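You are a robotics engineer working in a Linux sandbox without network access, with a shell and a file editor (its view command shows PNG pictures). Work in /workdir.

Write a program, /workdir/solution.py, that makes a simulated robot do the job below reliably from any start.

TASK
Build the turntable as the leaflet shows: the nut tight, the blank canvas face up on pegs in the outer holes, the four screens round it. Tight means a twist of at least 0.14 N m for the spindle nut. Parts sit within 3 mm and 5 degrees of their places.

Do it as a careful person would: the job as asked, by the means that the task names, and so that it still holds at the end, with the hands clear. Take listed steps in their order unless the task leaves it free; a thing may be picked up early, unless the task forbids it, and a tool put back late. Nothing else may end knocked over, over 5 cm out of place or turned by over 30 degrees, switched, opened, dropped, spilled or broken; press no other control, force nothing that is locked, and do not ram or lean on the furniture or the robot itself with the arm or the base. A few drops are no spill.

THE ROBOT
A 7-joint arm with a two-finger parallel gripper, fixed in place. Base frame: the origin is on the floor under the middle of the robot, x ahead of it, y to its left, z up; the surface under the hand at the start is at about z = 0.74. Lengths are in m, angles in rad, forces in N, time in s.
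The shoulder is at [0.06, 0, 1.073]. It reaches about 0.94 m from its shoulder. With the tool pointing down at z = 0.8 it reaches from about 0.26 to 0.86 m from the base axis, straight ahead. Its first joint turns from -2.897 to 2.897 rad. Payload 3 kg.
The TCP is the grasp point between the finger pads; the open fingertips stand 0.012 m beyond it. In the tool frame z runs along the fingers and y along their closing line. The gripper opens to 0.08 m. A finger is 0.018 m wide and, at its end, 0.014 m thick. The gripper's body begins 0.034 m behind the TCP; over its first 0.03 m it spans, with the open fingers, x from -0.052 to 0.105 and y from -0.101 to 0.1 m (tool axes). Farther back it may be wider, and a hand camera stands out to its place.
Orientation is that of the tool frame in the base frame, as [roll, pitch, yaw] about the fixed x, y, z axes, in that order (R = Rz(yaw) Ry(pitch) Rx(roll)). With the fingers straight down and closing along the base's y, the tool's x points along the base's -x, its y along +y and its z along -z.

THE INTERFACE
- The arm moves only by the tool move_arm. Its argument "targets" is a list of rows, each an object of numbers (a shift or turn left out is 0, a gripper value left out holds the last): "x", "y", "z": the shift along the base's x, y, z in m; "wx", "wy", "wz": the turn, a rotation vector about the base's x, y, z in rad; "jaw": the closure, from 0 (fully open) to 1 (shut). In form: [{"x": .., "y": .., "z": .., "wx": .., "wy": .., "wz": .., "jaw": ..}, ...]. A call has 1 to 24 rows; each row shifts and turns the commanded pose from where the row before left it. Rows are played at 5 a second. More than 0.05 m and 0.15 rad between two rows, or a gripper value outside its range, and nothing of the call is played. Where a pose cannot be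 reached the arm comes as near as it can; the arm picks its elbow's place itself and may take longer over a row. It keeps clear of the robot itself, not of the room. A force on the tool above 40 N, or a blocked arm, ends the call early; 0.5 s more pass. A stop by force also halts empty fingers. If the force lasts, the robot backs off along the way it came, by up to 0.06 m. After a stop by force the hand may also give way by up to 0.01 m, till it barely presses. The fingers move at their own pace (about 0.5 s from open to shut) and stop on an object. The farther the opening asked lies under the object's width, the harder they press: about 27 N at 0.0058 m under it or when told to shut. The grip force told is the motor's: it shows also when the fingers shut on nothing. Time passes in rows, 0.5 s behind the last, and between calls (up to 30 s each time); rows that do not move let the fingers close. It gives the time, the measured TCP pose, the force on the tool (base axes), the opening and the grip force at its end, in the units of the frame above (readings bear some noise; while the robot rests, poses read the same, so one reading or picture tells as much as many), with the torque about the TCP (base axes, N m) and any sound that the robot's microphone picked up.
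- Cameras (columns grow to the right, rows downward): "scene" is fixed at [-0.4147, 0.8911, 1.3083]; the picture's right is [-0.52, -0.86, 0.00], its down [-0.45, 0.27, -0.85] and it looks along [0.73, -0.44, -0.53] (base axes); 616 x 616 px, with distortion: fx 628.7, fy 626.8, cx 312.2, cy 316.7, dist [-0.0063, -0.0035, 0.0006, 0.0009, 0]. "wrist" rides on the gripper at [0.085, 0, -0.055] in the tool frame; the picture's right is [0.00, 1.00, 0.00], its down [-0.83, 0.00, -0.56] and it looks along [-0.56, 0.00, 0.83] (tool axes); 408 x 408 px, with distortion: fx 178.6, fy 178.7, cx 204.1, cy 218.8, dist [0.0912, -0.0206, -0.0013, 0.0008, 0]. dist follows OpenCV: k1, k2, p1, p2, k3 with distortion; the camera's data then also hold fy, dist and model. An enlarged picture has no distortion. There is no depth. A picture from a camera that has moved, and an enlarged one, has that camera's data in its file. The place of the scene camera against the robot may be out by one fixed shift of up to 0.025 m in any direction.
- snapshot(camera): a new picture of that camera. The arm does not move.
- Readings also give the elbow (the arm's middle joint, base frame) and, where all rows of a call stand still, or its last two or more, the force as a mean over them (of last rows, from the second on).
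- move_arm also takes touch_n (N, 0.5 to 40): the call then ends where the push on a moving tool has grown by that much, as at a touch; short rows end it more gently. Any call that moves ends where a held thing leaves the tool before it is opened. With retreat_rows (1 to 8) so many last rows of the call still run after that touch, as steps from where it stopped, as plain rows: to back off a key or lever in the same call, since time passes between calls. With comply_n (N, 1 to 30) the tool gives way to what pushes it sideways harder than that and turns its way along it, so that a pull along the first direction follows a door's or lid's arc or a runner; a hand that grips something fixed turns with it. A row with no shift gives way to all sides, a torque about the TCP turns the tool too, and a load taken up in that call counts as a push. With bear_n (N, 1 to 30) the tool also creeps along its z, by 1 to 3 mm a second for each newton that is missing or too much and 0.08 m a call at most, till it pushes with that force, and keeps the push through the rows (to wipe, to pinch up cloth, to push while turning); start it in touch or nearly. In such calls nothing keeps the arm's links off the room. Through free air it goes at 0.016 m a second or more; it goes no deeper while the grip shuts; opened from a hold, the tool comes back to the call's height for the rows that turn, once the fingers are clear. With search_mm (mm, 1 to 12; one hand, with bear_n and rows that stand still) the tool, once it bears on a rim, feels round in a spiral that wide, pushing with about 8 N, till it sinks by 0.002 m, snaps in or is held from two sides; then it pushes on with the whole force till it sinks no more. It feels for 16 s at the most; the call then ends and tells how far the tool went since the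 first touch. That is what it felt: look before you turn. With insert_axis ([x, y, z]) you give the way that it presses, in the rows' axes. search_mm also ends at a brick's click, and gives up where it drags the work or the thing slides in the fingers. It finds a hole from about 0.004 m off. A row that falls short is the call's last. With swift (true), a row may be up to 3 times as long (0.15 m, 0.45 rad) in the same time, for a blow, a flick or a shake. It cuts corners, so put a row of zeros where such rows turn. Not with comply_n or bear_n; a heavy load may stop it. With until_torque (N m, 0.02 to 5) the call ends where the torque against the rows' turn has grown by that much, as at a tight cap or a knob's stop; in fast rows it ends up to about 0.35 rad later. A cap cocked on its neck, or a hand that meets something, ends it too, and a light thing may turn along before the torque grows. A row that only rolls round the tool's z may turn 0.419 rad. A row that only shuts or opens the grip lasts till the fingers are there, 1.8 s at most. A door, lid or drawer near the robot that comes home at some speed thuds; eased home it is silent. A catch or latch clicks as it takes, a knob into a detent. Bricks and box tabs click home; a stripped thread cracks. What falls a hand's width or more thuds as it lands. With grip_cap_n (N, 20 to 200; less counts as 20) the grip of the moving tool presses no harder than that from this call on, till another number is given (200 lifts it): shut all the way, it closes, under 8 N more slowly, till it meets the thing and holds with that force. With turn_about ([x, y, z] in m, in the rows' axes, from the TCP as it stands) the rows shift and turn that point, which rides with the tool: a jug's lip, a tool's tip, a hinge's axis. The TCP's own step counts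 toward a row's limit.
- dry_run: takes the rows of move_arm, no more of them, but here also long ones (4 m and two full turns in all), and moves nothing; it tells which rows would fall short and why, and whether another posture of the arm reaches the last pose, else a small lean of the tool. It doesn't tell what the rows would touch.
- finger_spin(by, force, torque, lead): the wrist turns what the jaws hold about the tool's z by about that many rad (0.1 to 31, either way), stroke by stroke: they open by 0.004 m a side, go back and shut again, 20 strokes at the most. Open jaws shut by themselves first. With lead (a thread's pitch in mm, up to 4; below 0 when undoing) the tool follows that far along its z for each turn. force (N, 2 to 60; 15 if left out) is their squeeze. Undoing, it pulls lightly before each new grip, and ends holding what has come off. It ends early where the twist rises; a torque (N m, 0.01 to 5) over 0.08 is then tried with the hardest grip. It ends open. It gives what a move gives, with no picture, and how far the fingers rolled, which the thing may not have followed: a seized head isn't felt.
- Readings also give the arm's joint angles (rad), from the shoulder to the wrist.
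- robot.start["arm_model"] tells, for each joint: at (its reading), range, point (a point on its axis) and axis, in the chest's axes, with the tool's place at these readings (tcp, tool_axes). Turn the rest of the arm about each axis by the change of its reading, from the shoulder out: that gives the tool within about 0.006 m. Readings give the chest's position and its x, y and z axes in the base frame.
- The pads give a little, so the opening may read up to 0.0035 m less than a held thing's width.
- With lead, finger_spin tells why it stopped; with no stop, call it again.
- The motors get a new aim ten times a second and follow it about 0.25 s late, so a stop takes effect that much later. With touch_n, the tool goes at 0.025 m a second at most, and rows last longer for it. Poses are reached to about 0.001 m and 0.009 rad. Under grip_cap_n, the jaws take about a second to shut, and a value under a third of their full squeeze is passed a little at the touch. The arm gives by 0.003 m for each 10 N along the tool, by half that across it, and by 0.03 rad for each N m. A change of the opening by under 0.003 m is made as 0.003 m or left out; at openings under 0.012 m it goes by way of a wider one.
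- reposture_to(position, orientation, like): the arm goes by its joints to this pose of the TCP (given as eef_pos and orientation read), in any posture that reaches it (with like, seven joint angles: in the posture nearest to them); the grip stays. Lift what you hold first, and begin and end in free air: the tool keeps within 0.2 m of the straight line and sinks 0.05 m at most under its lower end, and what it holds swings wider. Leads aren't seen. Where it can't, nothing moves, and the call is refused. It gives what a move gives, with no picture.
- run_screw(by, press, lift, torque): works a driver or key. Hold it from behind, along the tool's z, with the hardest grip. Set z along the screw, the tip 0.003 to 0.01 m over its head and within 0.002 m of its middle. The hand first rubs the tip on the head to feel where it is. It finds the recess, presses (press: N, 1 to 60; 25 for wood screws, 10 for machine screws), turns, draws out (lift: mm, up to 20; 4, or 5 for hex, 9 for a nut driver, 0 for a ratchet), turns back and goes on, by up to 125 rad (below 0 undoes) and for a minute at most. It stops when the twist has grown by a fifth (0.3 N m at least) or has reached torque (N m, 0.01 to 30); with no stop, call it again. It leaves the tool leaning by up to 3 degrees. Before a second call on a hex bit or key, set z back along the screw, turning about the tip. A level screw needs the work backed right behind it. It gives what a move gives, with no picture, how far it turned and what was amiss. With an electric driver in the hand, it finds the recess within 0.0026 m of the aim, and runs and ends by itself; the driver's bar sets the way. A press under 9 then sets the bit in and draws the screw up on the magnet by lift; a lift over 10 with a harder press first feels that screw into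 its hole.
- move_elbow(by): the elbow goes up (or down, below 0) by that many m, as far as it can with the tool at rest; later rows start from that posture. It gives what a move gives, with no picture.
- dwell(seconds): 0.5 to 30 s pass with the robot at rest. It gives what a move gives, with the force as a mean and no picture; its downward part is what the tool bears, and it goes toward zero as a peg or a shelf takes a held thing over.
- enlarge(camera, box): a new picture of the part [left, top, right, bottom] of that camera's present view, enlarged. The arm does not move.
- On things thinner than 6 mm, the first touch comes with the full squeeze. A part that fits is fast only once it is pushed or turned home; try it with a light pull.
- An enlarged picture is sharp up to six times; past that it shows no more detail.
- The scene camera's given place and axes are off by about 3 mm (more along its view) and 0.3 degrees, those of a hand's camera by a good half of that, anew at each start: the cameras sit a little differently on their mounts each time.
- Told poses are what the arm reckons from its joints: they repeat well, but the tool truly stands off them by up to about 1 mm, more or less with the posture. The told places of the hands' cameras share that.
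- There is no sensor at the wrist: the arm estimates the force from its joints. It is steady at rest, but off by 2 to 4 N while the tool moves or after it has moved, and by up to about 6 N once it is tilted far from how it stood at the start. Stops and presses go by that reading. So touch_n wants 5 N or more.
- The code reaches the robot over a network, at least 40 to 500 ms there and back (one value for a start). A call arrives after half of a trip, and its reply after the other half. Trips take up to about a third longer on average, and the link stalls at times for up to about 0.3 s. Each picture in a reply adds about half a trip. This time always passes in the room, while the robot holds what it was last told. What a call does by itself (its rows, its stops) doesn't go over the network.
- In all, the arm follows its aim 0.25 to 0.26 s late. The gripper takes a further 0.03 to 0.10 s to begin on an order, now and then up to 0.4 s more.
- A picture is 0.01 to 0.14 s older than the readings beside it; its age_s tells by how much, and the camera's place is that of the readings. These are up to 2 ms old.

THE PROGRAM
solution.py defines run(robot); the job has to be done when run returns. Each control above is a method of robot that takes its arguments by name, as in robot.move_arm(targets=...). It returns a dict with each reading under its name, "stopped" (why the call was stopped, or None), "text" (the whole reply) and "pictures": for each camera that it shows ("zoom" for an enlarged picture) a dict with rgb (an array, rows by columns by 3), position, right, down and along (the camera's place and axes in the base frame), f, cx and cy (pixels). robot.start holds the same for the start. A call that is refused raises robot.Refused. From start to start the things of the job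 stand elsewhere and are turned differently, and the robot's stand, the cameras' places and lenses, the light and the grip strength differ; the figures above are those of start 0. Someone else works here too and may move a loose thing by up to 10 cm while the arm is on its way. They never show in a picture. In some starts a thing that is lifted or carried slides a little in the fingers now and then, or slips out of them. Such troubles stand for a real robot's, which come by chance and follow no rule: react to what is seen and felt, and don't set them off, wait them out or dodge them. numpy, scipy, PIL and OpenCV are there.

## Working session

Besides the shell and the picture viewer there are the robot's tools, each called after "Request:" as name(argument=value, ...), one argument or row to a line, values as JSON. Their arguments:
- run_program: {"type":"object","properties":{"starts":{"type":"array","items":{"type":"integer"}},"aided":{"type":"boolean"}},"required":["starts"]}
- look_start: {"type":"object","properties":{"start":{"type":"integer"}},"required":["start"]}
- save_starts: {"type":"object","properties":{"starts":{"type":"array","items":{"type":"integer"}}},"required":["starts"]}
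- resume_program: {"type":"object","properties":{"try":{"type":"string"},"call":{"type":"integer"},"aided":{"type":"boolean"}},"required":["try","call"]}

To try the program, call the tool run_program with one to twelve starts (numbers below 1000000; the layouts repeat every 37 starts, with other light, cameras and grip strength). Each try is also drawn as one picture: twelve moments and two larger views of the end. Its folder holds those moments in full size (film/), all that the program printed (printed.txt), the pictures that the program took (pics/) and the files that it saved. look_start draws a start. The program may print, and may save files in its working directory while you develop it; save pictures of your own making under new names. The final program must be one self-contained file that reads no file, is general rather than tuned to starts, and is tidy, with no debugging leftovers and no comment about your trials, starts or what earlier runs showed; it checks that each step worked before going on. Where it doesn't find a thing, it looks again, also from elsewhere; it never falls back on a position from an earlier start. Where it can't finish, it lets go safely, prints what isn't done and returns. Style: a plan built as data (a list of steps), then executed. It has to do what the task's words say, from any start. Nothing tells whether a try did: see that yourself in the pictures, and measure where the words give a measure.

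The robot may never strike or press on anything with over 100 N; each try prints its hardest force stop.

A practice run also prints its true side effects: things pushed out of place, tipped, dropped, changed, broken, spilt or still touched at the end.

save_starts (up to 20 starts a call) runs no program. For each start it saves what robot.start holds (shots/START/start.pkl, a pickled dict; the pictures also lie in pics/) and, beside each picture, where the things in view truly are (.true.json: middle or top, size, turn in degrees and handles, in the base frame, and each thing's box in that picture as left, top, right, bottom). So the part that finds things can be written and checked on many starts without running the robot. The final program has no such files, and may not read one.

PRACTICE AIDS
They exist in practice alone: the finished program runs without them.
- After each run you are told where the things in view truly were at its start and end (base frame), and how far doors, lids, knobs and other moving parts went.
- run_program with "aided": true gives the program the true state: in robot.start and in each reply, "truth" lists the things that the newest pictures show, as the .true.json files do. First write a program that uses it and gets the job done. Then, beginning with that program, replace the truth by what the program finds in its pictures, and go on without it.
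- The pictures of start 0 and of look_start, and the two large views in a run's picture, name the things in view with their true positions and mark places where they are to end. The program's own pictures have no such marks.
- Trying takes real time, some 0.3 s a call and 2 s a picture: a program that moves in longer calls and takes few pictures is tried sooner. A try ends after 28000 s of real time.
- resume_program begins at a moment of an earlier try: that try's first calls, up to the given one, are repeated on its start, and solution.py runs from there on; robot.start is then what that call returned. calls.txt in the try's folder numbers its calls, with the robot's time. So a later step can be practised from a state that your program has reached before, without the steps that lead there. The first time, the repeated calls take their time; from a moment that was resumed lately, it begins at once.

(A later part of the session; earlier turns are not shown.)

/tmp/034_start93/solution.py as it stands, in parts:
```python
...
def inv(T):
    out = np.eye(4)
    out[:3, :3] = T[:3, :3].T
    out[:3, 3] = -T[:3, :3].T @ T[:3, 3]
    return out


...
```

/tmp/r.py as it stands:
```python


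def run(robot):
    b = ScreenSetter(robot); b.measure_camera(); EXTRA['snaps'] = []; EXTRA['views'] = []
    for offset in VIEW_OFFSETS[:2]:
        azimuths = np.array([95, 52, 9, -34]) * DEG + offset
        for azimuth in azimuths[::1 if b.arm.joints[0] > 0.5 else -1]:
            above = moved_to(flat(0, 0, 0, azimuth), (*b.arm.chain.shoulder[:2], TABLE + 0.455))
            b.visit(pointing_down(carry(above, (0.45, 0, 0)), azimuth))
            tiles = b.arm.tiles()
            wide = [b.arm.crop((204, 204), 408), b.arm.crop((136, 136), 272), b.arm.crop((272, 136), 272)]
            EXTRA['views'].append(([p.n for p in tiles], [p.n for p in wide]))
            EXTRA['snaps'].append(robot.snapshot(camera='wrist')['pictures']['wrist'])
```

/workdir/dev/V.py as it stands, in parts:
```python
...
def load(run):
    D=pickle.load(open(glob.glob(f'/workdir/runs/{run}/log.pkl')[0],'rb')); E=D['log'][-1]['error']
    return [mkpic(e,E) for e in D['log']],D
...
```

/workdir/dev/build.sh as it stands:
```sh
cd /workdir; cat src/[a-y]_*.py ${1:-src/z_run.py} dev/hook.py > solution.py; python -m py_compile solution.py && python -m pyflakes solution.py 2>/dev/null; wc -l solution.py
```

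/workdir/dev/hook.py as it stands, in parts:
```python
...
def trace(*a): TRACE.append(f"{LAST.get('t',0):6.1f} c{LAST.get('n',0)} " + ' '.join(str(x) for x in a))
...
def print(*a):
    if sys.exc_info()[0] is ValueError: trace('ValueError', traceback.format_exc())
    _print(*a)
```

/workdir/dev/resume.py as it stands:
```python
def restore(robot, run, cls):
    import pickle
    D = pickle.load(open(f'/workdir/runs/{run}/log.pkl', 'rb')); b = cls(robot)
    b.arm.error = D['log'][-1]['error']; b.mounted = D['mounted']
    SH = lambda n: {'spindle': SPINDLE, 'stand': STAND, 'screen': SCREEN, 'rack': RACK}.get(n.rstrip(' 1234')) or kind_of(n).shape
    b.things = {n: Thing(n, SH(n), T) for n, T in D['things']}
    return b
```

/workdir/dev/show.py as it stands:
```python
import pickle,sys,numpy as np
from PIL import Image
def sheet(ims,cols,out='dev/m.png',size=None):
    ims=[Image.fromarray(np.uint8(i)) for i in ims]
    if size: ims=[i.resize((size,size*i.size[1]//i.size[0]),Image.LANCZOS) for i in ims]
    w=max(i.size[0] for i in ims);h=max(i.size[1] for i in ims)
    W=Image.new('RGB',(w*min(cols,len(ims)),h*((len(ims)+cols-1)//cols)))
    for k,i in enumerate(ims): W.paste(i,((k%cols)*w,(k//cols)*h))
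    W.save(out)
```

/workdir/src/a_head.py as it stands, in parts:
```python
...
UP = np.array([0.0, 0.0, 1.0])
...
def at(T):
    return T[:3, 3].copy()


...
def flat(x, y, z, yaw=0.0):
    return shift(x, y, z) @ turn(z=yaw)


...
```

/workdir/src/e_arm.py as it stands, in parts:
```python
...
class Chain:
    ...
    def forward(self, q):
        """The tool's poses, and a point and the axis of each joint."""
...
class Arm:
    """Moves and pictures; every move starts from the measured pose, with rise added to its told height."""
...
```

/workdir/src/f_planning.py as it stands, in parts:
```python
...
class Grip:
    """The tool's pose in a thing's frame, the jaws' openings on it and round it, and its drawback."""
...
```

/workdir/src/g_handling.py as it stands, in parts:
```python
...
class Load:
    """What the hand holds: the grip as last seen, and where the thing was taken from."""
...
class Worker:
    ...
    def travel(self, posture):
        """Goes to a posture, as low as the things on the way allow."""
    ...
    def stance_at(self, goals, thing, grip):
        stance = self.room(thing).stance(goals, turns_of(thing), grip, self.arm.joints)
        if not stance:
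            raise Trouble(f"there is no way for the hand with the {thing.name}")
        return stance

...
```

```bash
cd /workdir && cat src/h_building.py src/z_run.py dev/hook.py
```

```text
# ---------------------------------------------------------------- the turntable

SPINDLE_TOP = 72 * MM
ASIDE = 0.06
VIEW_OFFSETS = np.array([0, -12, 7, -21]) * DEG


class Builder(Worker):
    """The steps of the leaflet."""

    def need(self, name, seats=()):
        """The part that is to go to one of the seats next."""
        self.errand = family(name), seats
        if name not in self.things:
            raise Trouble(f"the {name} is not found")
        return self.things[name]

    def arrived(self, thing, seats, within=4 * MM):
        """Whether the last look over the table found the part in one of its seats; if so, it is mounted."""
        for seat in seats:
            if not differ(thing.pose, seat, 0, within):
                thing.pose, thing.astray = flat(*at(seat), yaw_of(thing.pose)), False
                self.mounted.append(thing.name)
                return True
        return False

    def measure_camera(self):
        """Measures how the camera sits on the hand."""
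        error, share = camera_error(self.arm.finger_pictures())
        if share < 0.25:
            raise Trouble("the fingers are not seen clearly")
        self.arm.error = error

    def find_all(self):
        """Looks over the table, and again from elsewhere while something is missing."""
        for offset in VIEW_OFFSETS[:3]:
            self.look_over_table(offset)
            if self.things.keys() >= {"leaflet", "rack", "canvas", *PARTS}:
                return

    def measure_base(self):
        """Measures the base by its posts, and by them how far the told height of the hand is off."""
        base = self.things["base"]
        self.look_down()
        pictures = [self.arm.picture(carry(base.pose, post) + 0.03 * UP, 0.045) for post in grid(*[(-0.12, 0.12)] * 2, (0,))]
        self.locate(base, pictures, leeway(base), 6 * MM, least=0.2)
        seen = replace(base)
        fit(seen, pictures, np.r_[MM, MM, 2 * MM, 0, 0, 0], self.around(base), reaches=(4, 3, 2, 2))
        self.arm.correct_height(base.pose[2, 3] - seen.pose[2, 3])

    def aim_by(self, guide, seat):
        """Measures a mounted part anew, for a seat that goes along with it."""
        relative, turns = inv(guide.pose) @ seat, guide.name in self.turning()

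        def aim(pictures):
            points = corners(guide) if turns else carry(guide.pose, [(0, 0, 0.04), (0, 0, SPINDLE_TOP)])
            middle = at(guide.pose @ relative)
            pictures.append(self.picture(np.clip(points, middle - 0.07, middle + 0.07), 8 * MM if turns else 14 * MM))
            if turns and len(pictures) == 1:
                self.follow_turn(pictures[0])
            self.locate(guide, pictures, np.r_[1.5 * MM, 1.5 * MM, 0.4 * MM, 0, 0, 0.03 * turns],
                        3 * MM * (len(pictures) == 1), least=0.22)
            return guide.pose @ relative
        return aim

    def seat(self, stance, entry, aim, aside=0.0, beyond=2.5 * MM, short=2 * MM):
        """Lowers the load till it is at most so short of its seat; if it is held up, feels round and looks anew."""
        for _ in range(3):
            seat = self.bring(stance, entry, aim, aside)
            left = self.lower(seat, beyond)
            if left > short:
                self.arm.play([{}] * 3, bear_n=10, search_mm=2.5, insert_axis=[0, 0, -1])
                left = self.height_over(seat)
            if left < short:
                return seat
            self.arm.go(shift(z=entry + 0.02 - left) @ self.arm.tool, speed=0.04)
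        raise Trouble(f"the {self.load.thing.name} does not go home")

    def sits(self, thing, seat, play=0.0, within=2.2 * MM):
        """Whether a picture shows the thing in the seat; play is how far it may lie to the side."""
        seen = Thing(thing.name, thing.shape, seat)
        picture = self.arm.picture(corners(seen) if play else extent(seen))
        others = [t for t in self.around(seen) if t is not thing]
        if play:
            snap(seen, [picture], others, play, play * 8, blur=2.5)
        spread = np.r_[MM + play, MM + play, 2 * MM, 0.02, 0.02, 0.04 * bool(kind_of(thing.name).period)]
        share = fit(seen, [picture], spread, others)
        top = shift(z=thing.shape.corners[:, 2].max())
        off = untwist(inv(seat @ top) @ seen.pose @ top)
        return share > 0.38 and np.hypot(*off[:2]) < within and abs(off[2]) < 2.4 * MM and np.linalg.norm(off[3:]) < 4.5 * DEG

    def confirm(self, thing, **tolerance):
        """Checks that a thing sits where it was put, from up to three sides, and counts it as mounted."""
        thing.astray = False
        self.mounted.append(thing.name)
        for aside in (0, 0.03, -0.06):
            self.arm.go(shift(z=abs(aside) / 2) @ self.arm.tool @ shift(y=aside))
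            if aside and thing.name in self.turning():
                self.follow_turn(self.picture(corners(thing), 0.04))
            if self.sits(thing, thing.pose, **tolerance):
                return
        self.mounted.remove(thing.name)
        raise Trouble(f"the {thing.name} does not sit right")

    def thread_on(self, name, height, guide="spindle", quarters=(0,), drop=0.0):
        """Puts a part on the spindle, at a height over the table, turned by quarters from its guide.

        It is let go so far above its seat as drop tells, where the spindle stops the hand.
        """
        axle, guide = self.things["spindle"].pose, self.things[guide]
        seats = [flat(*at(axle) + height * UP, yaw_of(guide.pose) + k * np.pi / 2) for k in quarters]
        thing = self.need(name, seats)
        if not self.arrived(thing, seats):
            stance = self.fetch(thing, [shift(z=drop) @ seat for seat in seats])
            aim = self.aim_by(guide, stance.pose)
            seat = self.seat(stance, SPINDLE_TOP - height - drop, aim, ASIDE, 0 if drop else 2.5 * MM)
            self.release(shift(z=-drop) @ seat)
            self.confirm(thing)

    def tighten_nut(self, torque):
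        """Sets the nut on the thread, unless it is there already, and spins it down."""
        arm, spindle = self.arm, self.things["spindle"]
        start, home = (spindle.pose @ shift(z=SPINDLE_TOP - depth * MM) for depth in (1, 8))
        nut = self.need("nut", [start, home])
        upright = [grip for grip in grips_for(nut) if grip.pose[2, 2] < -0.9999]
        if np.linalg.norm(at(nut.pose) - at(start @ shift(z=-3 * MM))) < 8 * MM:
            self.approach(nut, upright[0], self.stance_at([nut.pose], nut, upright[0]))
        else:
            stance = self.fetch(nut, [start], upright)
            self.seat(stance, MM, self.aim_by(spindle, stance.pose), ASIDE)
            self.unload(start)
        nut.pose = spindle.pose @ shift(z=SPINDLE_TOP - 8 * MM)
        for _ in range(6):
            stopped = arm.note(arm.robot.finger_spin(by=20, force=15, torque=torque, lead=1.25))
            if stopped and "torque asked" in stopped:
                break
        else:
            raise Trouble("the nut does not get tight")
        arm.go(shift(z=0.045) @ arm.tool)
        self.confirm(nut)

    def holes(self):
        """The outer holes of the cross that have no peg yet, as the arm and the peg's pose in its frame."""
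        seats = [(self.things[name], shift(x, 0, 24 * MM)) for name in ("yellow arm", "orange arm") for x in (-0.08, 0.08)]
        pegs = [at(self.things[name].pose) for name in PEGS if name in self.mounted]
        return [(bar, hole) for bar, hole in seats if all(np.linalg.norm(at(bar.pose @ hole) - peg) > 0.03 for peg in pegs)]

    def insert_peg(self):
        """Puts a peg in a free hole: one that lies first, else one that is easy to take."""
        holes = self.holes()
        seats = [bar.pose @ hole for bar, hole in holes]
        loose = sorted(set(PEGS) - set(self.mounted))
        pegs = [self.need(name, seats) for name in [name for name in loose if name in self.things] or loose]
        if not any(self.arrived(peg, seats) for peg in pegs):
            pegs.sort(key=lambda peg: not lies(peg))
            plans = ((peg, self.room(peg).transfer(peg, seats, self.arm.joints)) for peg in pegs)
            peg = next((peg for peg, plan in plans if plan and plan[1].cost < 4), pegs[0])
            stance = self.fetch(peg, seats)
            self.release(self.seat(stance, 13 * MM, self.aim_by(holes[stance.goal][0], stance.pose), beyond=1.5 * MM))
            self.confirm(peg)

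    def see_cross(self, span=42):
        """Looks down on the cross; returns the turn that would bring it square to the base."""
        base = self.things["base"].pose
        self.look_down()
        self.follow_turn(self.picture(carry(base, box((-100, 100), (-100, 100), (40, 90)))), span)
        return wrap(yaw_of(base) - yaw_of(self.things["yellow arm" if "yellow arm" in self.mounted else "hub"].pose), np.pi / 2)

    def square_cross(self):
        """Turns the cross square to the base, with a peg loosely between the fingers."""
        arm, axle = self.arm, self.things["spindle"].pose
        for _ in range(3):
            angle = self.see_cross()
            if abs(angle) < 2.5 * DEG:
                return
            tools = [self.things["yellow arm"].pose @ turn(z=k * np.pi / 2) @ pointing_down((-0.089, 0, 0.026), heading)
                     for k in range(4) for heading in (0, np.pi)]
            arm.jaws(0.04)
            tool = shift(z=-0.07) @ self.visit(*[shift(z=0.07) @ tool for tool in tools])
            changes = [axle @ turn(z=share * angle) @ inv(axle) for share in np.linspace(0, 1, 6)[1:]]
            arm.go(tool, MM, touch_n=7)
            arm.jaws(25.5 * MM)
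            arm.move(*[change @ tool for change in changes], speed=0.02, touch_n=10)
            self.shift_all(self.turning(), changes[-1])
            arm.jaws(0.04)
            arm.go(shift(z=0.07) @ arm.tool)
        raise Trouble("the cross does not get square to the base")

    def back_off(self):
        """Takes the hand up from whatever it was at."""
        arm, load = self.arm, self.load
        if load and not self.holds():
            self.unload(beneath(arm.tool @ inv(load.grip.pose), load.source))
        if not self.load:
            arm.jaws(max(arm.width, 0.011) + 4 * MM)
        arm.go(shift(z=0.06) @ arm.tool, speed=0.05)

    def recover(self, attempt):
        """Frees the hand and looks over the table again, each time from elsewhere; a screen stays in the hand."""
        self.back_off()
        if self.load and self.load.thing.shape is not SCREEN:
            self.put_back()
        if not self.load:
            self.look_over_table(VIEW_OFFSETS[attempt % len(VIEW_OFFSETS)])
            self.measure_base()
            if "hub" in self.mounted:
                self.see_cross(180)

    def let_go(self):
        """Leaves the hand empty and clear: the load goes back where it came from, or else down where it is."""
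        arm = self.arm
        with contextlib.suppress(*self.failures):
            self.back_off()
            if self.load:
                self.put_back()
        if self.load:
            with contextlib.suppress(*self.failures):
                arm.move(beneath(arm.tool, shift(z=TABLE + 0.015)), speed=0.03, touch_n=6)
                self.release(self.load.source)


PLAN = [
    ("measure the camera", Builder.measure_camera, {}),
    ("find the parts", Builder.find_all, {}),
    ("measure the base", Builder.measure_base, {}),
    ("slide ring on the spindle", Builder.thread_on, dict(name="slide ring", height=14 * MM, drop=19 * MM)),
    ("hub on the ring", Builder.thread_on, dict(name="hub", height=26 * MM)),
    ("yellow arm in the hub", Builder.thread_on, dict(name="yellow arm", height=40 * MM, guide="hub", quarters=(0, 1))),
    ("orange arm across it", Builder.thread_on, dict(name="orange arm", height=40 * MM, guide="yellow arm", quarters=(1,))),
    ("collar on the cross", Builder.thread_on, dict(name="collar", height=54 * MM)),
    ("nut tight", Builder.tighten_nut, dict(torque=0.2)),
    ("measure the base after the nut", Builder.measure_base, {}),
    *[(f"peg {k} in an outer hole", Builder.insert_peg, {}) for k in (1, 2, 3, 4)],
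    ("cross square to the base", Builder.square_cross, {}),
    ("canvas on the pegs", CanvasLayer.lay_canvas, {}),
    ("canvas between the cones", CanvasLayer.centre_canvas, {}),
    ("cross still square", Builder.square_cross, {}),
    ("find the screens", ScreenSetter.find_screens, {}),
    *[(f"{name} in its slots", ScreenSetter.set_screen, dict(name=name)) for name in SCREENS],
    ("last look", ScreenSetter.inspect, {}),
]
ATTEMPTS = 5


def run(robot):
    builder = ScreenSetter(robot)
    for index, (title, step, arguments) in enumerate(PLAN):
        for attempt in range(ATTEMPTS):
            try:
                if attempt:
                    builder.recover(attempt - 1)
                step(builder, **arguments)
                break
            except builder.failures as trouble:
                print(f"{title}: {trouble}")
        else:
            builder.let_go()
            print("Not done: " + "; ".join(title for title, _, _ in PLAN[index:]))
            return


# ---- development hook
import pickle, time, traceback, sys
LOG = []; FITS = []; TAG = ['']; EXTRA = {}; TRACE = []; LAST = {}
def rss():
    import resource; return resource.getrusage(resource.RUSAGE_SELF).ru_maxrss // 1024
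def trace(*a): TRACE.append(f"{LAST.get('t',0):6.1f} c{LAST.get('n',0)} " + ' '.join(str(x) for x in a))
class Spy:
    def __init__(s, r): s.r = r; s.start = r.start; s.Refused = r.Refused
    def __getattr__(s, n):
        def call(**k):
            r = getattr(s.r, n)(**k); LAST['n'] = LAST.get('n', 0) + 1; LAST['t'] = r.get('time_s', LAST.get('t', 0))
            if r.get('truth'): LAST['truth'] = r['truth']
            odd = {a: b for a, b in r.items() if b and a not in ('time_s','eef_pos','orientation','force','torque','width','finger_force','joint angles','elbow','chest position','chest axes','text','pictures','truth','mean force','mean torque','stops so far') and not a.startswith(('joints allow','stopped in row'))}
            if odd.get('stopped'): odd['stopped'] = odd['stopped'][:60]
            if odd: trace('   ', n, odd, 'tcp', np.round(r.get('eef_pos', 0), 4), 'F', r.get('force'), 'w', r.get('width'))
            return r
        return call
_crop = Arm.crop
def _logged(self, middle, size):
    p = _crop(self, middle, size); p.n = len(LOG); p.truth = LAST.get('truth')
    LOG.append(dict(rgb=cv2.imencode('.png', np.uint8(p.rgb))[1], f=p.f, centre=p.centre, tool=p.tool, mount=p.mount, opening=p.opening, error=self.error, q=self.joints, tag=TAG[0], truth=p.truth))
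    return p
Arm.crop = _logged
_fit = fit
def fit(thing, pictures, spread, others=(), axes=None, **k):
    before = thing.pose; sh = _fit(thing, pictures, spread, others, axes, **k)
    who = sys._getframe(1).f_code.co_name
    if who == 'fit_resting': who = sys._getframe(2).f_code.co_name
    if who not in ('settle', 'find_in_hand'): report(who, thing, before, pictures, sh, others, axes)
    return sh
_fih = find_in_hand
def find_in_hand(thing, picture):
    before = thing.pose; sh = _fih(thing, picture); report('see_load', thing, before, [picture], sh, (), picture.tool); return sh
def report(who, thing, before, pictures, sh, others, axes):
    if 1:
        who = sys._getframe(4).f_code.co_name if who == 'locate' else who
        W = LAST['b'].things.get(thing.name); ref = W.pose if W is not None and W is not thing else before
        if who == 'see_load': ref = pictures[-1].tool @ inv(LAST['b'].load.grip.pose)
        F = axes if who == 'see_load' else moved_to(axes if axes is not None else np.eye(4), at(ref)); d = untwist(inv(F) @ thing.pose @ inv(ref) @ F)
        tr = ''
        if pictures[-1].truth:
            c = carry(thing.pose, (thing.shape.corners.min(0) + thing.shape.corners.max(0)) / 2)
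            t = min(pictures[-1].truth, key=lambda t: np.linalg.norm(c - t['centre']))
            if thing.name != 'spindle': tr = f"| true-est {((t['centre'] - c) * 1e3).round(1)} tilt {t['tilt']}"
        trace(f'{who} {thing.name} p{pictures[-1].n} sh {sh:.2f} d', (d[:3] * 1e3).round(1), (d[3:] / DEG).round(1), 'at', at(thing.pose).round(4), tr)
        FITS.append(dict(who=who, solids=thing.shape.solids if thing.name == 'canvas' else None, name=thing.name, pose=thing.pose, ref=ref, pics=[p.n for p in pictures], share=sh, others=[(t.name, t.pose) for t in others]))
def _wrap(cls, name, after=None):
    f = getattr(cls, name)
    def g(self, *a, **k):
        LAST['b'] = self; TAG[0] = name
        try: r = f(self, *a, **k)
        except Trouble as e: trace('!!', name, e); raise
        if after: trace(name, after(self, r, *a, **k))
        return r
    setattr(cls, name, g)
_wrap(Worker, '__init__')
_wrap(Worker, 'look_over_table', lambda b, r, *a: ' '.join(f"{n}{'(L)' * int(lies(t))}{'(A)' * int(t.astray)}{at(t.pose)[:3 if t.astray else 2].round(3)}" for n, t in b.things.items() if n not in b.mounted))
_wrap(Worker, 'lower', lambda b, r, *a, **k: f'left {r*1e3:.1f}')
_wrap(Worker, 'take', lambda b, r, t, g, s: f'{t.name} lean {np.arctan2(-g.pose[2,0],-g.pose[2,2])/DEG:.0f} cost {s.cost:.1f} w {b.arm.width} F {b.arm.reply["finger_force"]}')
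_wrap(CanvasLayer, 'take_canvas', lambda b, *a: f'w {b.arm.width} F {b.arm.reply["finger_force"]}')
for _n in ('travel', 'release', 'move_aside'): _wrap(Worker, _n)
_wrap(CanvasLayer, 'nudge', lambda b, *a: f'F {b.arm.reply["force"]}')
_ft = Worker.follow_turn
def _follow(self, picture, *a):
    y = yaw_of(self.things['hub'].pose) if 'hub' in self.mounted else None; _ft(self, picture, *a)
    if y is not None:
        t = [t['yaw'] for t in picture.truth or [] if t['name'] in ('yellow arm' if 'yellow arm' in self.mounted else 'hub')]; z = yaw_of(self.things['hub'].pose)
        trace(f"follow p{picture.n} by {wrap(z - y) / DEG:.1f} off base {wrap(z - yaw_of(self.things['base'].pose), np.pi / 2) / DEG:.1f} err {wrap(t[0] * DEG - z, np.pi / 2) / DEG if t else 0:.1f}")
Worker.follow_turn = _follow
_run = run
def run(robot):
    np.set_printoptions(precision=4, suppress=True, linewidth=170)
    t0 = time.process_time()
    import faulthandler; faulthandler.enable(open('fault.txt', 'w'))
    try: _run(Spy(robot))
    except BaseException: trace(traceback.format_exc()); print(traceback.format_exc()[-600:])
    finally:
        trace('cpu', time.process_time() - t0, 'rss', rss())
        b = LAST['b']
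        pickle.dump(dict(log=LOG, fits=FITS, things=[(n, t.pose) for n, t in b.things.items()], mounted=b.mounted, **EXTRA), open('log.pkl', 'wb')); open('trace.txt', 'w').write('\n'.join(TRACE) + '\n')
_print = print
def print(*a):
    if sys.exc_info()[0] is ValueError: trace('ValueError', traceback.format_exc())
    _print(*a)
```

```bash
cd /workdir && ls runs/043_start9 && sed -n '/c160/,$p' runs/043_start9/trace.txt | cut -c1-230 | tail -40; tail -25 runs/043_start9/trace.txt | cut -c1-230; cat runs/043_start9/printed.txt
```

```text
calls.txt
fault.txt
film
film.png
log.pkl
pics
printed.txt
solution.py
trace.txt
 308.1 c214     move_arm {'out of reach, approached as far as the arm can': 'row 2 (row 2: joint 6, 7 at its end (1 is at the shoulder); short by 0.01 m and 0.017 rad)'} tcp [0.5809 0.1535 1.056 ] F [-1.3, 1.1, -0.4] w 0.0265
 309.3 c215     move_arm {'out of reach, approached as far as the arm can': 'row 2 (row 2: joint 6, 7 at its end (1 is at the shoulder); short by 0.011 m and 0.017 rad)'} tcp [0.5809 0.1543 1.0629] F [-1.3, 0.6, -0.2] w 0.0265
 310.4 c216     move_arm {'out of reach, approached as far as the arm can': 'row 2 (row 2: joint 6, 7 at its end (1 is at the shoulder); short by 0.011 m and 0.017 rad)'} tcp [0.5792 0.1543 1.0702] F [-0.3, 0.6, -0.9] w 0.0265
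 311.3 c217     move_arm {'out of reach, approached as far as the arm can': 'row 1 (row 1: joint 6, 7 at its end (1 is at the shoulder); short by 0.007 m and 0.017 rad)'} tcp [0.5791 0.1544 1.0727] F [-0.3, 0.5, -0.9] w 0.0265
 312.2 c218     move_arm {'out of reach, approached as far as the arm can': 'row 1 (row 1: joint 6, 7 at its end (1 is at the shoulder); short by 0.007 m and 0.017 rad)'} tcp [0.5792 0.1549 1.0751] F [-0.6, 0.6, -0.8] w 0.0265
 313.4 c219     move_arm {'out of reach, approached as far as the arm can': 'row 2 (row 2: joint 6, 7 at its end (1 is at the shoulder); short by 0.01 m and 0.017 rad)'} tcp [0.5782 0.1554 1.0815] F [-1.0, -0.4, -1.0] w 0.0265
 314.5 c220     move_arm {'out of reach, approached as far as the arm can': 'row 2 (row 2: joint 6, 7 at its end (1 is at the shoulder); short by 0.011 m and 0.017 rad)'} tcp [0.5775 0.1564 1.0892] F [-1.0, 0.8, -0.9] w 0.0265
 315.4 c221     move_arm {'out of reach, approached as far as the arm can': 'row 1 (row 1: joint 6, 7 at its end (1 is at the shoulder); short by 0.006 m and 0.017 rad)'} tcp [0.5771 0.1565 1.0924] F [-0.1, 0.6, -1.5] w 0.0265
 316.3 c222     move_arm {'out of reach, approached as far as the arm can': 'row 1 (row 1: joint 6, 7 at its end (1 is at the shoulder); short by 0.006 m and 0.017 rad)'} tcp [0.5771 0.1567 1.0962] F [-0.4, 0.4, -1.8] w 0.0265
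 317.3 c223     move_arm {'out of reach, approached as far as the arm can': 'row 1 (row 1: joint 6, 7 at its end (1 is at the shoulder); short by 0.007 m and 0.017 rad)'} tcp [0.5768 0.1572 1.0983] F [-0.7, 0.2, -0.7] w 0.0265
 318.4 c224     move_arm {'out of reach, approached as far as the arm can': 'row 2 (row 2: joint 6, 7 at its end (1 is at the shoulder); short by 0.01 m and 0.017 rad)'} tcp [0.5756 0.1575 1.1049] F [-1.4, 1.5, -0.7] w 0.0265
 319.5 c225     move_arm {'out of reach, approached as far as the arm can': 'row 2 (row 2: joint 6, 7 at its end (1 is at the shoulder); short by 0.011 m and 0.017 rad)'} tcp [0.5754 0.1583 1.112 ] F [-1.0, 1.1, -1.0] w 0.0265
 320.6 c226     move_arm {'out of reach, approached as far as the arm can': 'row 1 (row 1: joint 6, 7 at its end (1 is at the shoulder); short by 0.006 m and 0.017 rad)'} tcp [0.5753 0.1586 1.1153] F [-1.1, 0.7, -2.0] w 0.0265
 321.5 c227     move_arm {'out of reach, approached as far as the arm can': 'row 1 (row 1: joint 6, 7 at its end (1 is at the shoulder); short by 0.005 m and 0.017 rad)'} tcp [0.574  0.1591 1.1186] F [-1.3, 0.4, -1.2] w 0.0265
 322.4 c228     move_arm {'out of reach, approached as far as the arm can': 'row 1 (row 1: joint 6, 7 at its end (1 is at the shoulder); short by 0.007 m and 0.017 rad)'} tcp [0.5743 0.1593 1.1218] F [-1.0, 0.2, -0.7] w 0.0265
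 323.5 c229     move_arm {'out of reach, approached as far as the arm can': 'row 2 (row 2: joint 6, 7 at its end (1 is at the shoulder); short by 0.01 m and 0.017 rad)'} tcp [0.5736 0.1599 1.1282] F [-1.0, 0.8, -0.3] w 0.0265
 324.6 c230     move_arm {'out of reach, approached as far as the arm can': 'row 2 (row 2: joint 6, 7 at its end (1 is at the shoulder); short by 0.011 m and 0.017 rad)'} tcp [0.573  0.1601 1.1347] F [-0.9, 0.7, -0.8] w 0.0265
 325.6 c231     move_arm {'out of reach, approached as far as the arm can': 'row 1 (row 1: joint 6, 7 at its end (1 is at the shoulder); short by 0.006 m and 0.017 rad)'} tcp [0.5728 0.1603 1.1382] F [-1.6, 0.4, -0.5] w 0.0265
 326.5 c232     move_arm {'out of reach, approached as far as the arm can': 'row 1 (row 1: joint 6, 7 at its end (1 is at the shoulder); short by 0.006 m and 0.017 rad)'} tcp [0.5723 0.1615 1.1417] F [-0.6, 0.0, -1.0] w 0.0265
 327.4 c233     move_arm {'out of reach, approached as far as the arm can': 'row 1 (row 1: joint 6, 7 at its end (1 is at the shoulder); short by 0.005 m and 0.017 rad)'} tcp [0.5722 0.1607 1.1443] F [-1.0, 0.2, 0.6] w 0.0265
 343.5 c236     move_arm {'stopped': 'stopped in row 22: the arm was blocked (hand on something ou'} tcp [0.5725 0.1606 0.9466] F [-2.4, 2.4, 2.1] w 0.0265
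 344.6 c237     move_arm {'heard': 'thud'} tcp [0.5724 0.1606 0.9467] F [-2.4, 2.3, 2.6] w 0.0304
 347.5 c239     move_arm {'heard': 'thud'} tcp [0.572  0.1604 0.9665] F [-2.5, 1.1, 2.5] w 0.0398
 348.8 c240     move_arm {'heard': 'thud'} tcp [0.5721 0.1608 1.0016] F [-2.5, 1.9, 2.4] w 0.0398
 348.8 c240 cpu 57.078118847 rss 401
collar on the cross: the hand does not get to its place
collar on the cross: the hand does not get to its place
collar on the cross: the hand does not get to its place
collar on the cross: the hand does not get to its place
collar on the cross: the hand does not get to its place
Not done: collar on the cross; nut tight; measure the base after the nut; peg 1 in an outer hole; peg 2 in an outer hole; peg 3 in an outer hole; peg 4 in an outer hole; cross square to the base; canvas on the pegs; canvas between the cones; cross still square; find the screens; screen 1 in its slots; screen 2 in its slots; screen 3 in its slots; screen 4 in its slots; last look
```

```bash
cd /workdir && tail -60 runs/043_start9/calls.txt | cut -c1-260; cat src/a_head.py
```

```text
181 262.9 s enlarge
182 266.7 s move_arm
183 269.1 s reposture_to
184 271.5 s reposture_to
185 271.7 s enlarge
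186 272.1 s enlarge
187 273.8 s move_arm
188 274.0 s enlarge
189 275.6 s move_arm
190 276.7 s move_arm
191 277.8 s move_arm
192 278.9 s move_arm
193 280.1 s move_arm
194 281.6 s move_arm
195 282.7 s move_arm
196 283.8 s move_arm
197 284.9 s move_arm
198 286.3 s move_arm
199 288.0 s move_arm
200 288.2 s enlarge
201 290.9 s move_arm
202 293.6 s move_arm
203 297.1 s move_arm
204 298.1 s move_arm
205 299.0 s move_arm
206 299.9 s move_arm
207 300.8 s move_arm
208 301.8 s move_arm
209 302.9 s move_arm
210 304.0 s move_arm
211 305.2 s move_arm
212 306.1 s move_arm
213 307.0 s move_arm
214 308.1 s move_arm
215 309.3 s move_arm
216 310.4 s move_arm
217 311.3 s move_arm
218 312.2 s move_arm
219 313.4 s move_arm
220 314.5 s move_arm
221 315.4 s move_arm
222 316.3 s move_arm
223 317.3 s move_arm
224 318.4 s move_arm
225 319.5 s move_arm
226 320.6 s move_arm
227 321.5 s move_arm
228 322.4 s move_arm
229 323.5 s move_arm
230 324.6 s move_arm
231 325.6 s move_arm
232 326.5 s move_arm
233 327.4 s move_arm
234 332.9 s move_arm
235 338.5 s move_arm
236 343.5 s move_arm
237 344.6 s move_arm
238 345.9 s move_arm
239 347.5 s move_arm
240 348.8 s move_arm
"""Builds the pouring turntable from its loose parts, guided by the wrist camera."""
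import contextlib
import itertools
from dataclasses import dataclass, replace

import cv2
import numpy as np
from numpy.linalg import inv
from scipy.spatial import ConvexHull, cKDTree
from scipy.spatial.transform import Rotation

MM = 0.001
DEG = np.pi / 180
TABLE = 0.74
UP = np.array([0.0, 0.0, 1.0])


class Trouble(Exception):
    """A step did not have the effect that it should have."""


# ---------------------------------------------------------------- poses (4 x 4 matrices)

def shift(x=0.0, y=0.0, z=0.0):
    T = np.eye(4)
    T[:3, 3] = x, y, z
    return T


def turn(x=0.0, y=0.0, z=0.0):
    T = np.eye(4)
    T[:3, :3] = cv2.Rodrigues(np.array([x, y, z], float))[0]
    return T


def from_axes(x, y, z, origin):
    T = shift(*origin)
    T[:3, :3] = Rotation.from_matrix(np.transpose([x, y, z])).as_matrix()
    return T


def twist(six):
    return shift(*six[:3]) @ turn(*six[3:])


def untwist(T):
    return np.r_[T[:3, 3], Rotation.from_matrix(T[:3, :3]).as_rotvec()]


def carry(T, points):
    return np.asarray(points) @ T[:3, :3].T + T[:3, 3]


def at(T):
    return T[:3, 3].copy()


def moved_to(T, point):
    out = T.copy()
    out[:3, 3] = point
    return out


def beneath(T, rest):
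    """The pose rest, moved on its level to lie right under T."""
    return moved_to(rest, (T[0, 3], T[1, 3], rest[2, 3]))


def yaw_of(T):
    return np.arctan2(T[1, 0], T[0, 0])


def flat(x, y, z, yaw=0.0):
    return shift(x, y, z) @ turn(z=yaw)


def wrap(angle, period=2 * np.pi):
    return (angle + period / 2) % period - period / 2


def unit(v):
    return v / np.maximum(np.linalg.norm(v, axis=-1, keepdims=True), 1e-12)


def grid(*axes):
    return np.stack(np.meshgrid(*axes, indexing="ij"), -1).reshape(-1, len(axes))


def pointing_down(point, heading, lean=0.0):
    """The tool with its camera looking along heading; lean swings the fingers that way."""
    return flat(*point, heading) @ turn(y=np.pi - lean)
```

```bash
cd /workdir && grep -n -E "^ *(2[5-9][0-9]|30[0-3])\.[0-9] " runs/043_start9/trace.txt | cut -c1-300; python - <<'E'
import pickle, numpy as np
np.set_printoptions(precision=3, suppress=True, linewidth=170)
L=pickle.load(open('runs/043_start9/log.pkl','rb'))
for k,l in enumerate(L['log']):
    if k>len(L['log'])-10: print(k,l['tag'],l['q'],l['tool'][:3,3], l['tool'][:3,2])
s=pickle.load(open('shots/9/start.pkl','rb')); print(s['arm_model']['range'])
E
```

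```text
81: 255.4 c175     move_arm {'the tool went since the first touch': [-0.0005, 0.0003, -0.0007]} tcp [0.5363 0.1042 0.7926] F [-1.0, 1.7, 7.0] w 0.0234
82: 262.7 c181 sits orange arm p67 sh 0.62 d [-0.2  0.4 -0.1] [ 0.1 -0.1  0.4] at [0.5384 0.1456 0.7799] | true-est [-0.4  0.4  0.1] tilt 0
83: 271.5 c185 check_neighbours peg 1 p68 sh 0.71 d [ 0.1  0.  -0.5] [-0. -0.  0.] at [0.3468 0.1127 0.7625] | true-est [ 0.2  0.3 -0.1] tilt 0
84: 271.5 c185 check_neighbours peg 1 p68 sh 0.71 d [ 0.1  0.  -0.5] [-0. -0.  0.] at [0.3468 0.1127 0.7625] | true-est [ 0.2  0.3 -0.1] tilt 0
85: 271.5 c186 sight collar p69 sh 0.52 d [ 0.  -0.  -0.5] [-0.  0. -0.] at [ 0.3414 -0.0003  0.7395] | true-est [-0.4  0.3 -0. ] tilt 0
86: 271.5 c186 sight collar p69 sh 0.52 d [ 0.  -0.  -0.5] [-0.  0. -0.] at [ 0.3414 -0.0003  0.7395] | true-est [-0.4  0.3 -0. ] tilt 0
87: 273.8 c188 sight collar p70 sh 0.59 d [ 0.6 -0.1 -0.3] [-0.  0. -0.] at [ 0.342  -0.0004  0.7397] | true-est [-1.   0.4 -0.2] tilt 0
88: 273.8 c188 sight collar p70 sh 0.59 d [ 0.6 -0.1 -0.3] [-0.  0. -0.] at [ 0.342  -0.0004  0.7397] | true-est [-1.   0.4 -0.2] tilt 0
89: 273.8 c188 sight collar p70 sh 0.41 d [-1.1  0.1  0.5] [-0.  0. -0.] at [ 0.3408 -0.0002  0.7405] | true-est [ 0.2  0.2 -1. ] tilt 0
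90: 288.0 c200 see_load collar p71 sh 0.76 d [-0.6  0.  -0.2] [-0.1  0.1  0. ] at [ 0.3414 -0.0001  0.7708] | true-est [ 0.6  0.1 -0.3] tilt 0
91: 288.0 c200 take collar lean 12 cost 2.7 w 0.0265 F 40.7
92: 297.1 c203     move_arm {'out of reach, approached as far as the arm can': 'row 13 (row 13: joint 6, 7 at its end (1 is at the shoulder); short by 0.024 m and 0.105 rad)'} tcp [0.6087 0.1483 1.0693] F [-0.8, 1.0, 0.3] w 0.0265
93: 298.1 c204     move_arm {'out of reach, approached as far as the arm can': 'row 1 (row 1: joint 6, 7 at its end (1 is at the shoulder); short by 0.008 m and 0.052 rad)'} tcp [0.6033 0.1486 1.0597] F [-0.6, 1.5, -1.4] w 0.0265
94: 299.0 c205     move_arm {'out of reach, approached as far as the arm can': 'row 1 (row 1: joint 6, 7 at its end (1 is at the shoulder); short by 0.007 m and 0.052 rad)'} tcp [0.599  0.1491 1.0495] F [-0.3, 0.5, -0.6] w 0.0265
95: 299.9 c206     move_arm {'out of reach, approached as far as the arm can': 'row 1 (row 1: joint 6, 7 at its end (1 is at the shoulder); short by 0.007 m and 0.035 rad)'} tcp [0.5949 0.1493 1.0399] F [-0.5, 1.4, -0.6] w 0.0265
96: 300.8 c207     move_arm {'out of reach, approached as far as the arm can': 'row 1 (row 1: joint 6, 7 at its end (1 is at the shoulder); short by 0.007 m and 0.052 rad)'} tcp [0.5899 0.1503 1.0301] F [-0.3, 0.8, -0.8] w 0.0265
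97: 301.8 c208     move_arm {'out of reach, approached as far as the arm can': 'row 1 (row 1: joint 6, 7 at its end (1 is at the shoulder); short by 0.006 m and 0.052 rad)'} tcp [0.5852 0.1505 1.0211] F [-1.2, 1.2, -0.4] w 0.0265
98: 301.8 c208 !! travel the hand does not get to its place
99: 302.9 c209     move_arm {'out of reach, approached as far as the arm can': 'row 2 (row 2: joint 6, 7 at its end (1 is at the shoulder); short by 0.01 m and 0.017 rad)'} tcp [0.5841 0.1515 1.0283] F [-0.9, 1.1, 0.1] w 0.0265
63 travel [ 0.009  0.065  0.239  2.621 -0.037  0.475 -1.244] [0.476 0.107 0.866] [-0.016 -0.007 -1.   ]
64 travel [ 0.009  0.065  0.239  2.621 -0.037  0.475 -1.244] [0.476 0.107 0.866] [-0.016 -0.007 -1.   ]
65 travel [ 0.003  0.276  0.194  2.428 -0.122  0.461 -1.223] [0.537 0.103 0.835] [-0.013 -0.006 -1.   ]
66 travel [ 0.003  0.276  0.194  2.428 -0.122  0.461 -1.223] [0.537 0.103 0.835] [-0.014 -0.006 -1.   ]
67 release [-0.058  0.243  0.257  2.436 -0.066  0.483 -1.262] [0.535 0.104 0.848] [-0.018  0.026 -1.   ]
68 travel [ 1.611 -0.283 -1.295  2.883  1.922 -0.358 -1.681] [0.34  0.    0.855] [ 0.209 -0.001 -0.978]
69 travel [ 1.611 -0.283 -1.295  2.883  1.922 -0.358 -1.681] [0.341 0.    0.855] [ 0.209 -0.001 -0.978]
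70 travel [ 1.665  0.415 -1.21   2.916  1.969  0.309 -1.433] [ 0.341 -0.001  0.801] [ 0.21   0.002 -0.978]
71 travel [ 1.604  0.513 -1.117  2.894  2.049  0.384 -1.461] [ 0.34  -0.     0.786] [ 0.209 -0.003 -0.978]
[[-2.86234, 2.86234], [-1.72788, 1.72788], [-2.86234, 2.86234], [0.10472, 3.03687], [-2.86234, 2.86234], [-0.57596, 3.12414], [-3.64774, 2.07694]]
```

```bash
cd /workdir && cat dev/resume.py; ls dev; cat dev/V.py | head -60; grep -l "Refused" -r runs/*/trace.txt | head; grep -c "out of reach" runs/0[34]*/trace.txt | grep -v ":0"
```

```text
def restore(robot, run, cls):
    import pickle
    D = pickle.load(open(f'/workdir/runs/{run}/log.pkl', 'rb')); b = cls(robot)
    b.arm.error = D['log'][-1]['error']; b.mounted = D['mounted']
    SH = lambda n: {'spindle': SPINDLE, 'stand': STAND, 'screen': SCREEN, 'rack': RACK}.get(n.rstrip(' 1234')) or kind_of(n).shape
    b.things = {n: Thing(n, SH(n), T) for n, T in D['things']}
    return b
L.py
V.py
X.py
blob.py
build.sh
drops.py
e1.py
e2.py
e3.py
e4.py
e5.py
e6.py
e7.py
e8.py
e9.py
expo.py
f1.py
fits.py
hook.py
kin.py
lib0.py
m.png
m2.png
meas.py
mont.py
plot.py
resume.py
shapefit.py
shares.py
sheet0.png
sheet18.png
sheet27.png
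sheet36.png
sheet9.png
show.py
sub.py
sumrun.py
t.py
t1.py
t2.py
t3.py
t4.py
t5.py
t6.py
t_expo.py
t_find.py
t_hand.py
t_later.py
t_one.py
t_plan.py
t_rack.py
t_scr.py
t_scr2.py
t_stray.py
t_survey.py
tab.py
tab.txt
two.sh
import glob,pickle,sys,time,os,json
sys.path.insert(0,'/workdir/dev')
from show import sheet
for f in sorted(glob.glob('/workdir/src/[a-y]_*.py')): exec(compile(open(f).read(),f,'exec'))
np.set_printoptions(precision=4,suppress=True,linewidth=170)
def mkpic(e,error=None):
    p=Picture.__new__(Picture)
    p.rgb=np.float32(cv2.imdecode(e['rgb'],1)); p.f=e['f']; p.centre=e['centre']; p.tool=e['tool']; p.mount=e['mount']; p.opening=e['opening']; p._tensors={}; p.held=[]
    p.correct(e['error'] if error is None else error); p.tag=e['tag']; p.q=e['q']; return p
def load(run):
    D=pickle.load(open(glob.glob(f'/workdir/runs/{run}/log.pkl')[0],'rb')); E=D['log'][-1]['error']
    return [mkpic(e,E) for e in D['log']],D
def draw(pic,things,others=(),k=2,gain=1,crop=None):
    im=cv2.resize(np.uint8(np.clip(255*(pic.rgb/255)**(1/gain),0,255)),None,fx=k,fy=k,interpolation=cv2.INTER_CUBIC)
    for t in things:
        pts,n=outline(t,pic,others,spacing=5)
        for u in (pic.project(pts)+.5)*k-.5: cv2.circle(im,tuple(np.int32(u*16)),14,(0,255,255),-1,cv2.LINE_AA,4)
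    return im
def true_thing(t):
    n=t['name']; c=t['centre']; y=t['yaw']*DEG
    S={'turntable base':BASE,'slide ring':RING,'hub':HUB,'yellow arm':YELLOW,'orange arm':ORANGE,'brass collar':COLLAR,'spindle nut':NUT,'canvas peg':PEG,'blank canvas':CANVAS,'splash screen':SCREEN}[n]
    if n=='canvas peg': return Thing(n,S,flat(*c,y-np.pi/2)@turn(y=np.pi/2) if t['tilt']>45 else flat(*c,y))
    return Thing(n,S,flat(c[0],c[1],t['foot_top_z'][0],y))
def truths(s): return [true_thing(t) for t in json.load(open(f'/workdir/shots/{s%37}/pics/000_scene.true.json'))['things']]
runs/043_start9/trace.txt:31
```

View /workdir/runs/043_start9/film.png

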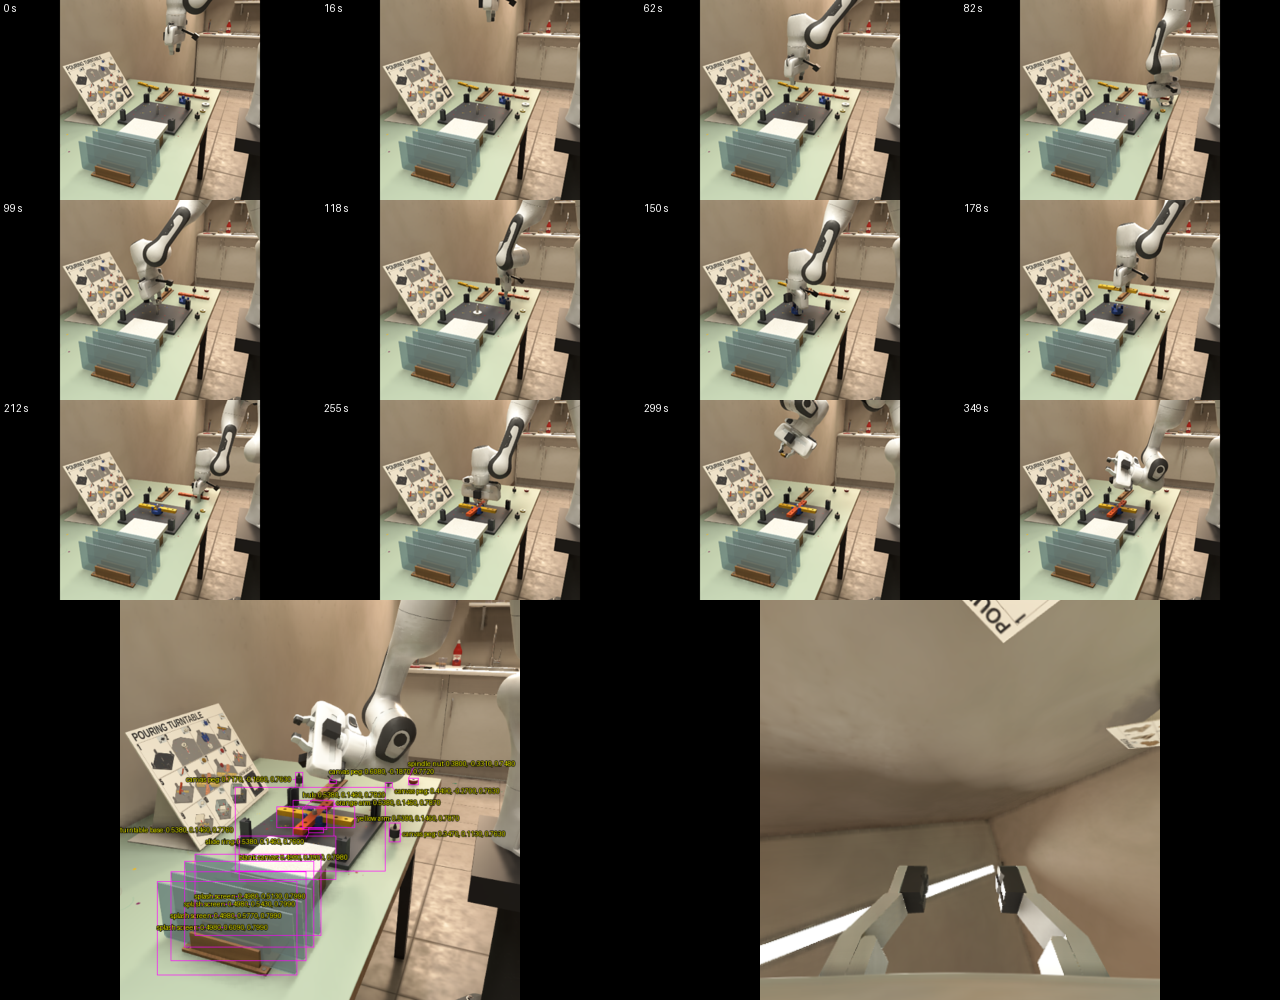

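```bash
cd /workdir && PYTHONPATH=dev python - <<'E'
s=open('dev/hook.py').read()
s=s.replace("""            r = getattr(s.r, n)(**k); LAST['n']""","""            try: r = getattr(s.r, n)(**k)
            except s.Refused as e: trace('    Refused', n, str(e)[:300], np.round(k.get('position', 0), 3), np.round(k.get('like', 0), 2), 'from', LAST.get('q')); raise
            LAST['q'] = r.get('joint angles', LAST.get('q')); LAST['n']""")
open('dev/hook.py','w').write(s)
E
cat dev/resume.py - > /tmp/r.py <<'E'
def run(robot):
    b = restore(robot,'043_start9',ScreenSetter)
    arm=b.arm
    print('q',arm.joints)
    thing=b.things['collar']; thing.pose=flat(0.3414,0,0.77)
    g=Grip(inv(thing.pose)@arm.tool,0.028,0.04)
    b.load=Load(thing,g,flat(0.3414,0,0.74))
    seat=flat(*at(b.things['spindle'].pose)+0.054*UP,0)
    st=b.stance_at([seat],thing,g)
    print(st)
    sw=Arm.swing
    def swing(self,p):
        print('swing from',self.joints,'to',p, at(self.tool)); 
        T = self.chain.forward(p)[0][0]
        start=self.joints
        for share in (0.5,1):
            q=start+share*(p-start); T = self.chain.forward(q)[0][0]; print(share,at(T),T[:3,2])
        sw(self,p); print('after',self.joints)
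    Arm.swing=swing
    try: b.travel(st.posture)
    except Trouble as e: print(e)
    print(arm.joints)
    T=arm.chain.forward(st.posture)[0][0]
    try:
        r=robot.reposture_to(position=(at(T)+[0,0,.1]).tolist(), orientation=Rotation.from_matrix(T[:3, :3]).as_euler("xyz").tolist(), like=st.posture.tolist()); print(r['text'][:600])
    except robot.Refused as e: print(e)
E
sh dev/build.sh /tmp/r.py
```

```text
2091 solution.py
```

Request:
resume_program(
  try="043_start9",
  call=200,
)

```text
start 9: the program ran to its end; ended at 298 s after 6 calls; force stops 0; side effects: spin collar is still touched; picture: runs/044_start9/film.png
truly, at the start (base frame, m): turntable base middle [0.538, 0.147, 0.776], turned 88.0 degrees; slide ring middle [0.342, -0.089, 0.746], turned -84.0 degrees; hub middle [0.467, -0.089, 0.756], turned -20.0 degrees; yellow arm middle [0.783, -0.288, 0.747], turned 157.0 degrees; orange arm middle [0.437, -0.2, 0.747], turned -5.0 degrees; brass collar middle [0.341, 0.0, 0.744], turned -174.0 degrees; canvas peg middle [0.347, 0.113, 0.763], turned 13.0 degrees; canvas peg middle [0.717, -0.166, 0.763], turned -111.0 degrees; canvas peg middle [0.608, -0.187, 0.772], turned -90.0 degrees; canvas peg middle [0.449, -0.27, 0.763], turned 154.0 degrees; blank canvas middle [0.498, 0.395, 0.798], turned -90.0 degrees; splash screen middle [0.498, 0.609, 0.799], turned 0.0 degrees; splash screen middle [0.498, 0.577, 0.799], turned 0.0 degrees; splash screen middle [0.498, 0.543, 0.799], turned 0.0 degrees; splash screen middle [0.498, 0.513, 0.799], turned 0.0 degrees; spindle nut middle [0.38, -0.331, 0.748], turned 1.0 degrees
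truly, at the end (base frame, m): turntable base middle [0.538, 0.146, 0.776], turned 88.0 degrees; slide ring middle [0.538, 0.146, 0.76], turned -49.0 degrees; hub middle [0.538, 0.146, 0.782], turned -3.0 degrees; yellow arm middle [0.538, 0.146, 0.787], turned 177.0 degrees; orange arm middle [0.538, 0.146, 0.787], turned 88.0 degrees; brass collar middle [0.538, 0.146, 0.999], turned -84.0 degrees; canvas peg middle [0.347, 0.113, 0.763], turned 13.0 degrees; canvas peg middle [0.717, -0.166, 0.763], turned -111.0 degrees; canvas peg middle [0.608, -0.187, 0.772], turned -90.0 degrees; canvas peg middle [0.449, -0.27, 0.763], turned 154.0 degrees; blank canvas middle [0.498, 0.395, 0.798], turned -90.0 degrees; splash screen middle [0.498, 0.609, 0.799], turned 0.0 degrees; splash screen middle [0.498, 0.577, 0.799], turned 0.0 degrees; splash screen middle [0.498, 0.543, 0.799], turned 0.0 degrees; splash screen middle [0.498, 0.513, 0.799], turned 0.0 degrees; spindle nut middle [0.38, -0.331, 0.748], turned 1.0 degrees
q [ 1.604  0.513 -1.117  2.894  2.049  0.384 -1.461]
Stance(cost=np.float64(3.004562664819026), pose=array([[ 0.    , -1.    ,  0.    ,  0.538 ],
       [ 1.    ,  0.    ,  0.    ,  0.1463],
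       [ 0.    ,  0.    ,  1.    ,  0.794 ],
       [ 0.    ,  0.    ,  0.    ,  1.    ]]), posture=array([ 0.4765,  0.1051, -0.2099,  2.4212,  0.4038,  0.596 , -1.6347]), goal=np.int64(0))
swing from [ 1.662 -0.134 -1.358  2.845  2.117 -0.225 -1.859] to [ 0.4765  0.1051 -0.2099  2.4212  0.4038  0.596  -1.6347] [0.3404 0.0002 0.8463]
0.5 [0.5167 0.0875 0.9132] [ 0.3686  0.3004 -0.8797]
1 [0.538  0.145  0.9101] [ 0.0037  0.2075 -0.9782]
after [ 0.483  0.105 -0.218  2.423  0.41   0.595 -1.634]
[ 0.483  0.105 -0.218  2.423  0.41   0.595 -1.634]
time_s: 297.6
eef_pos: [0.5378, 0.1449, 1.01]
orientation: [-3.138, 0.204, -1.571]
force: [0.2, -0.3, -1.1]
torque: [0.09, -0.01, -0.02]
width: 0.0265
finger_force: 41.1
joint angles: [0.663, -0.096, -0.415, 2.36, 0.216, 0.829, -1.466]
elbow: [0.1161, 0.0011, 1.3949]
chest position: [-0.0001, -0.0001, 1.0729]
chest axes: [[1.0, 0.0, 0.0], [0.0, 1.0, 0.0], [0.0, 0.0, 1.0]]
```

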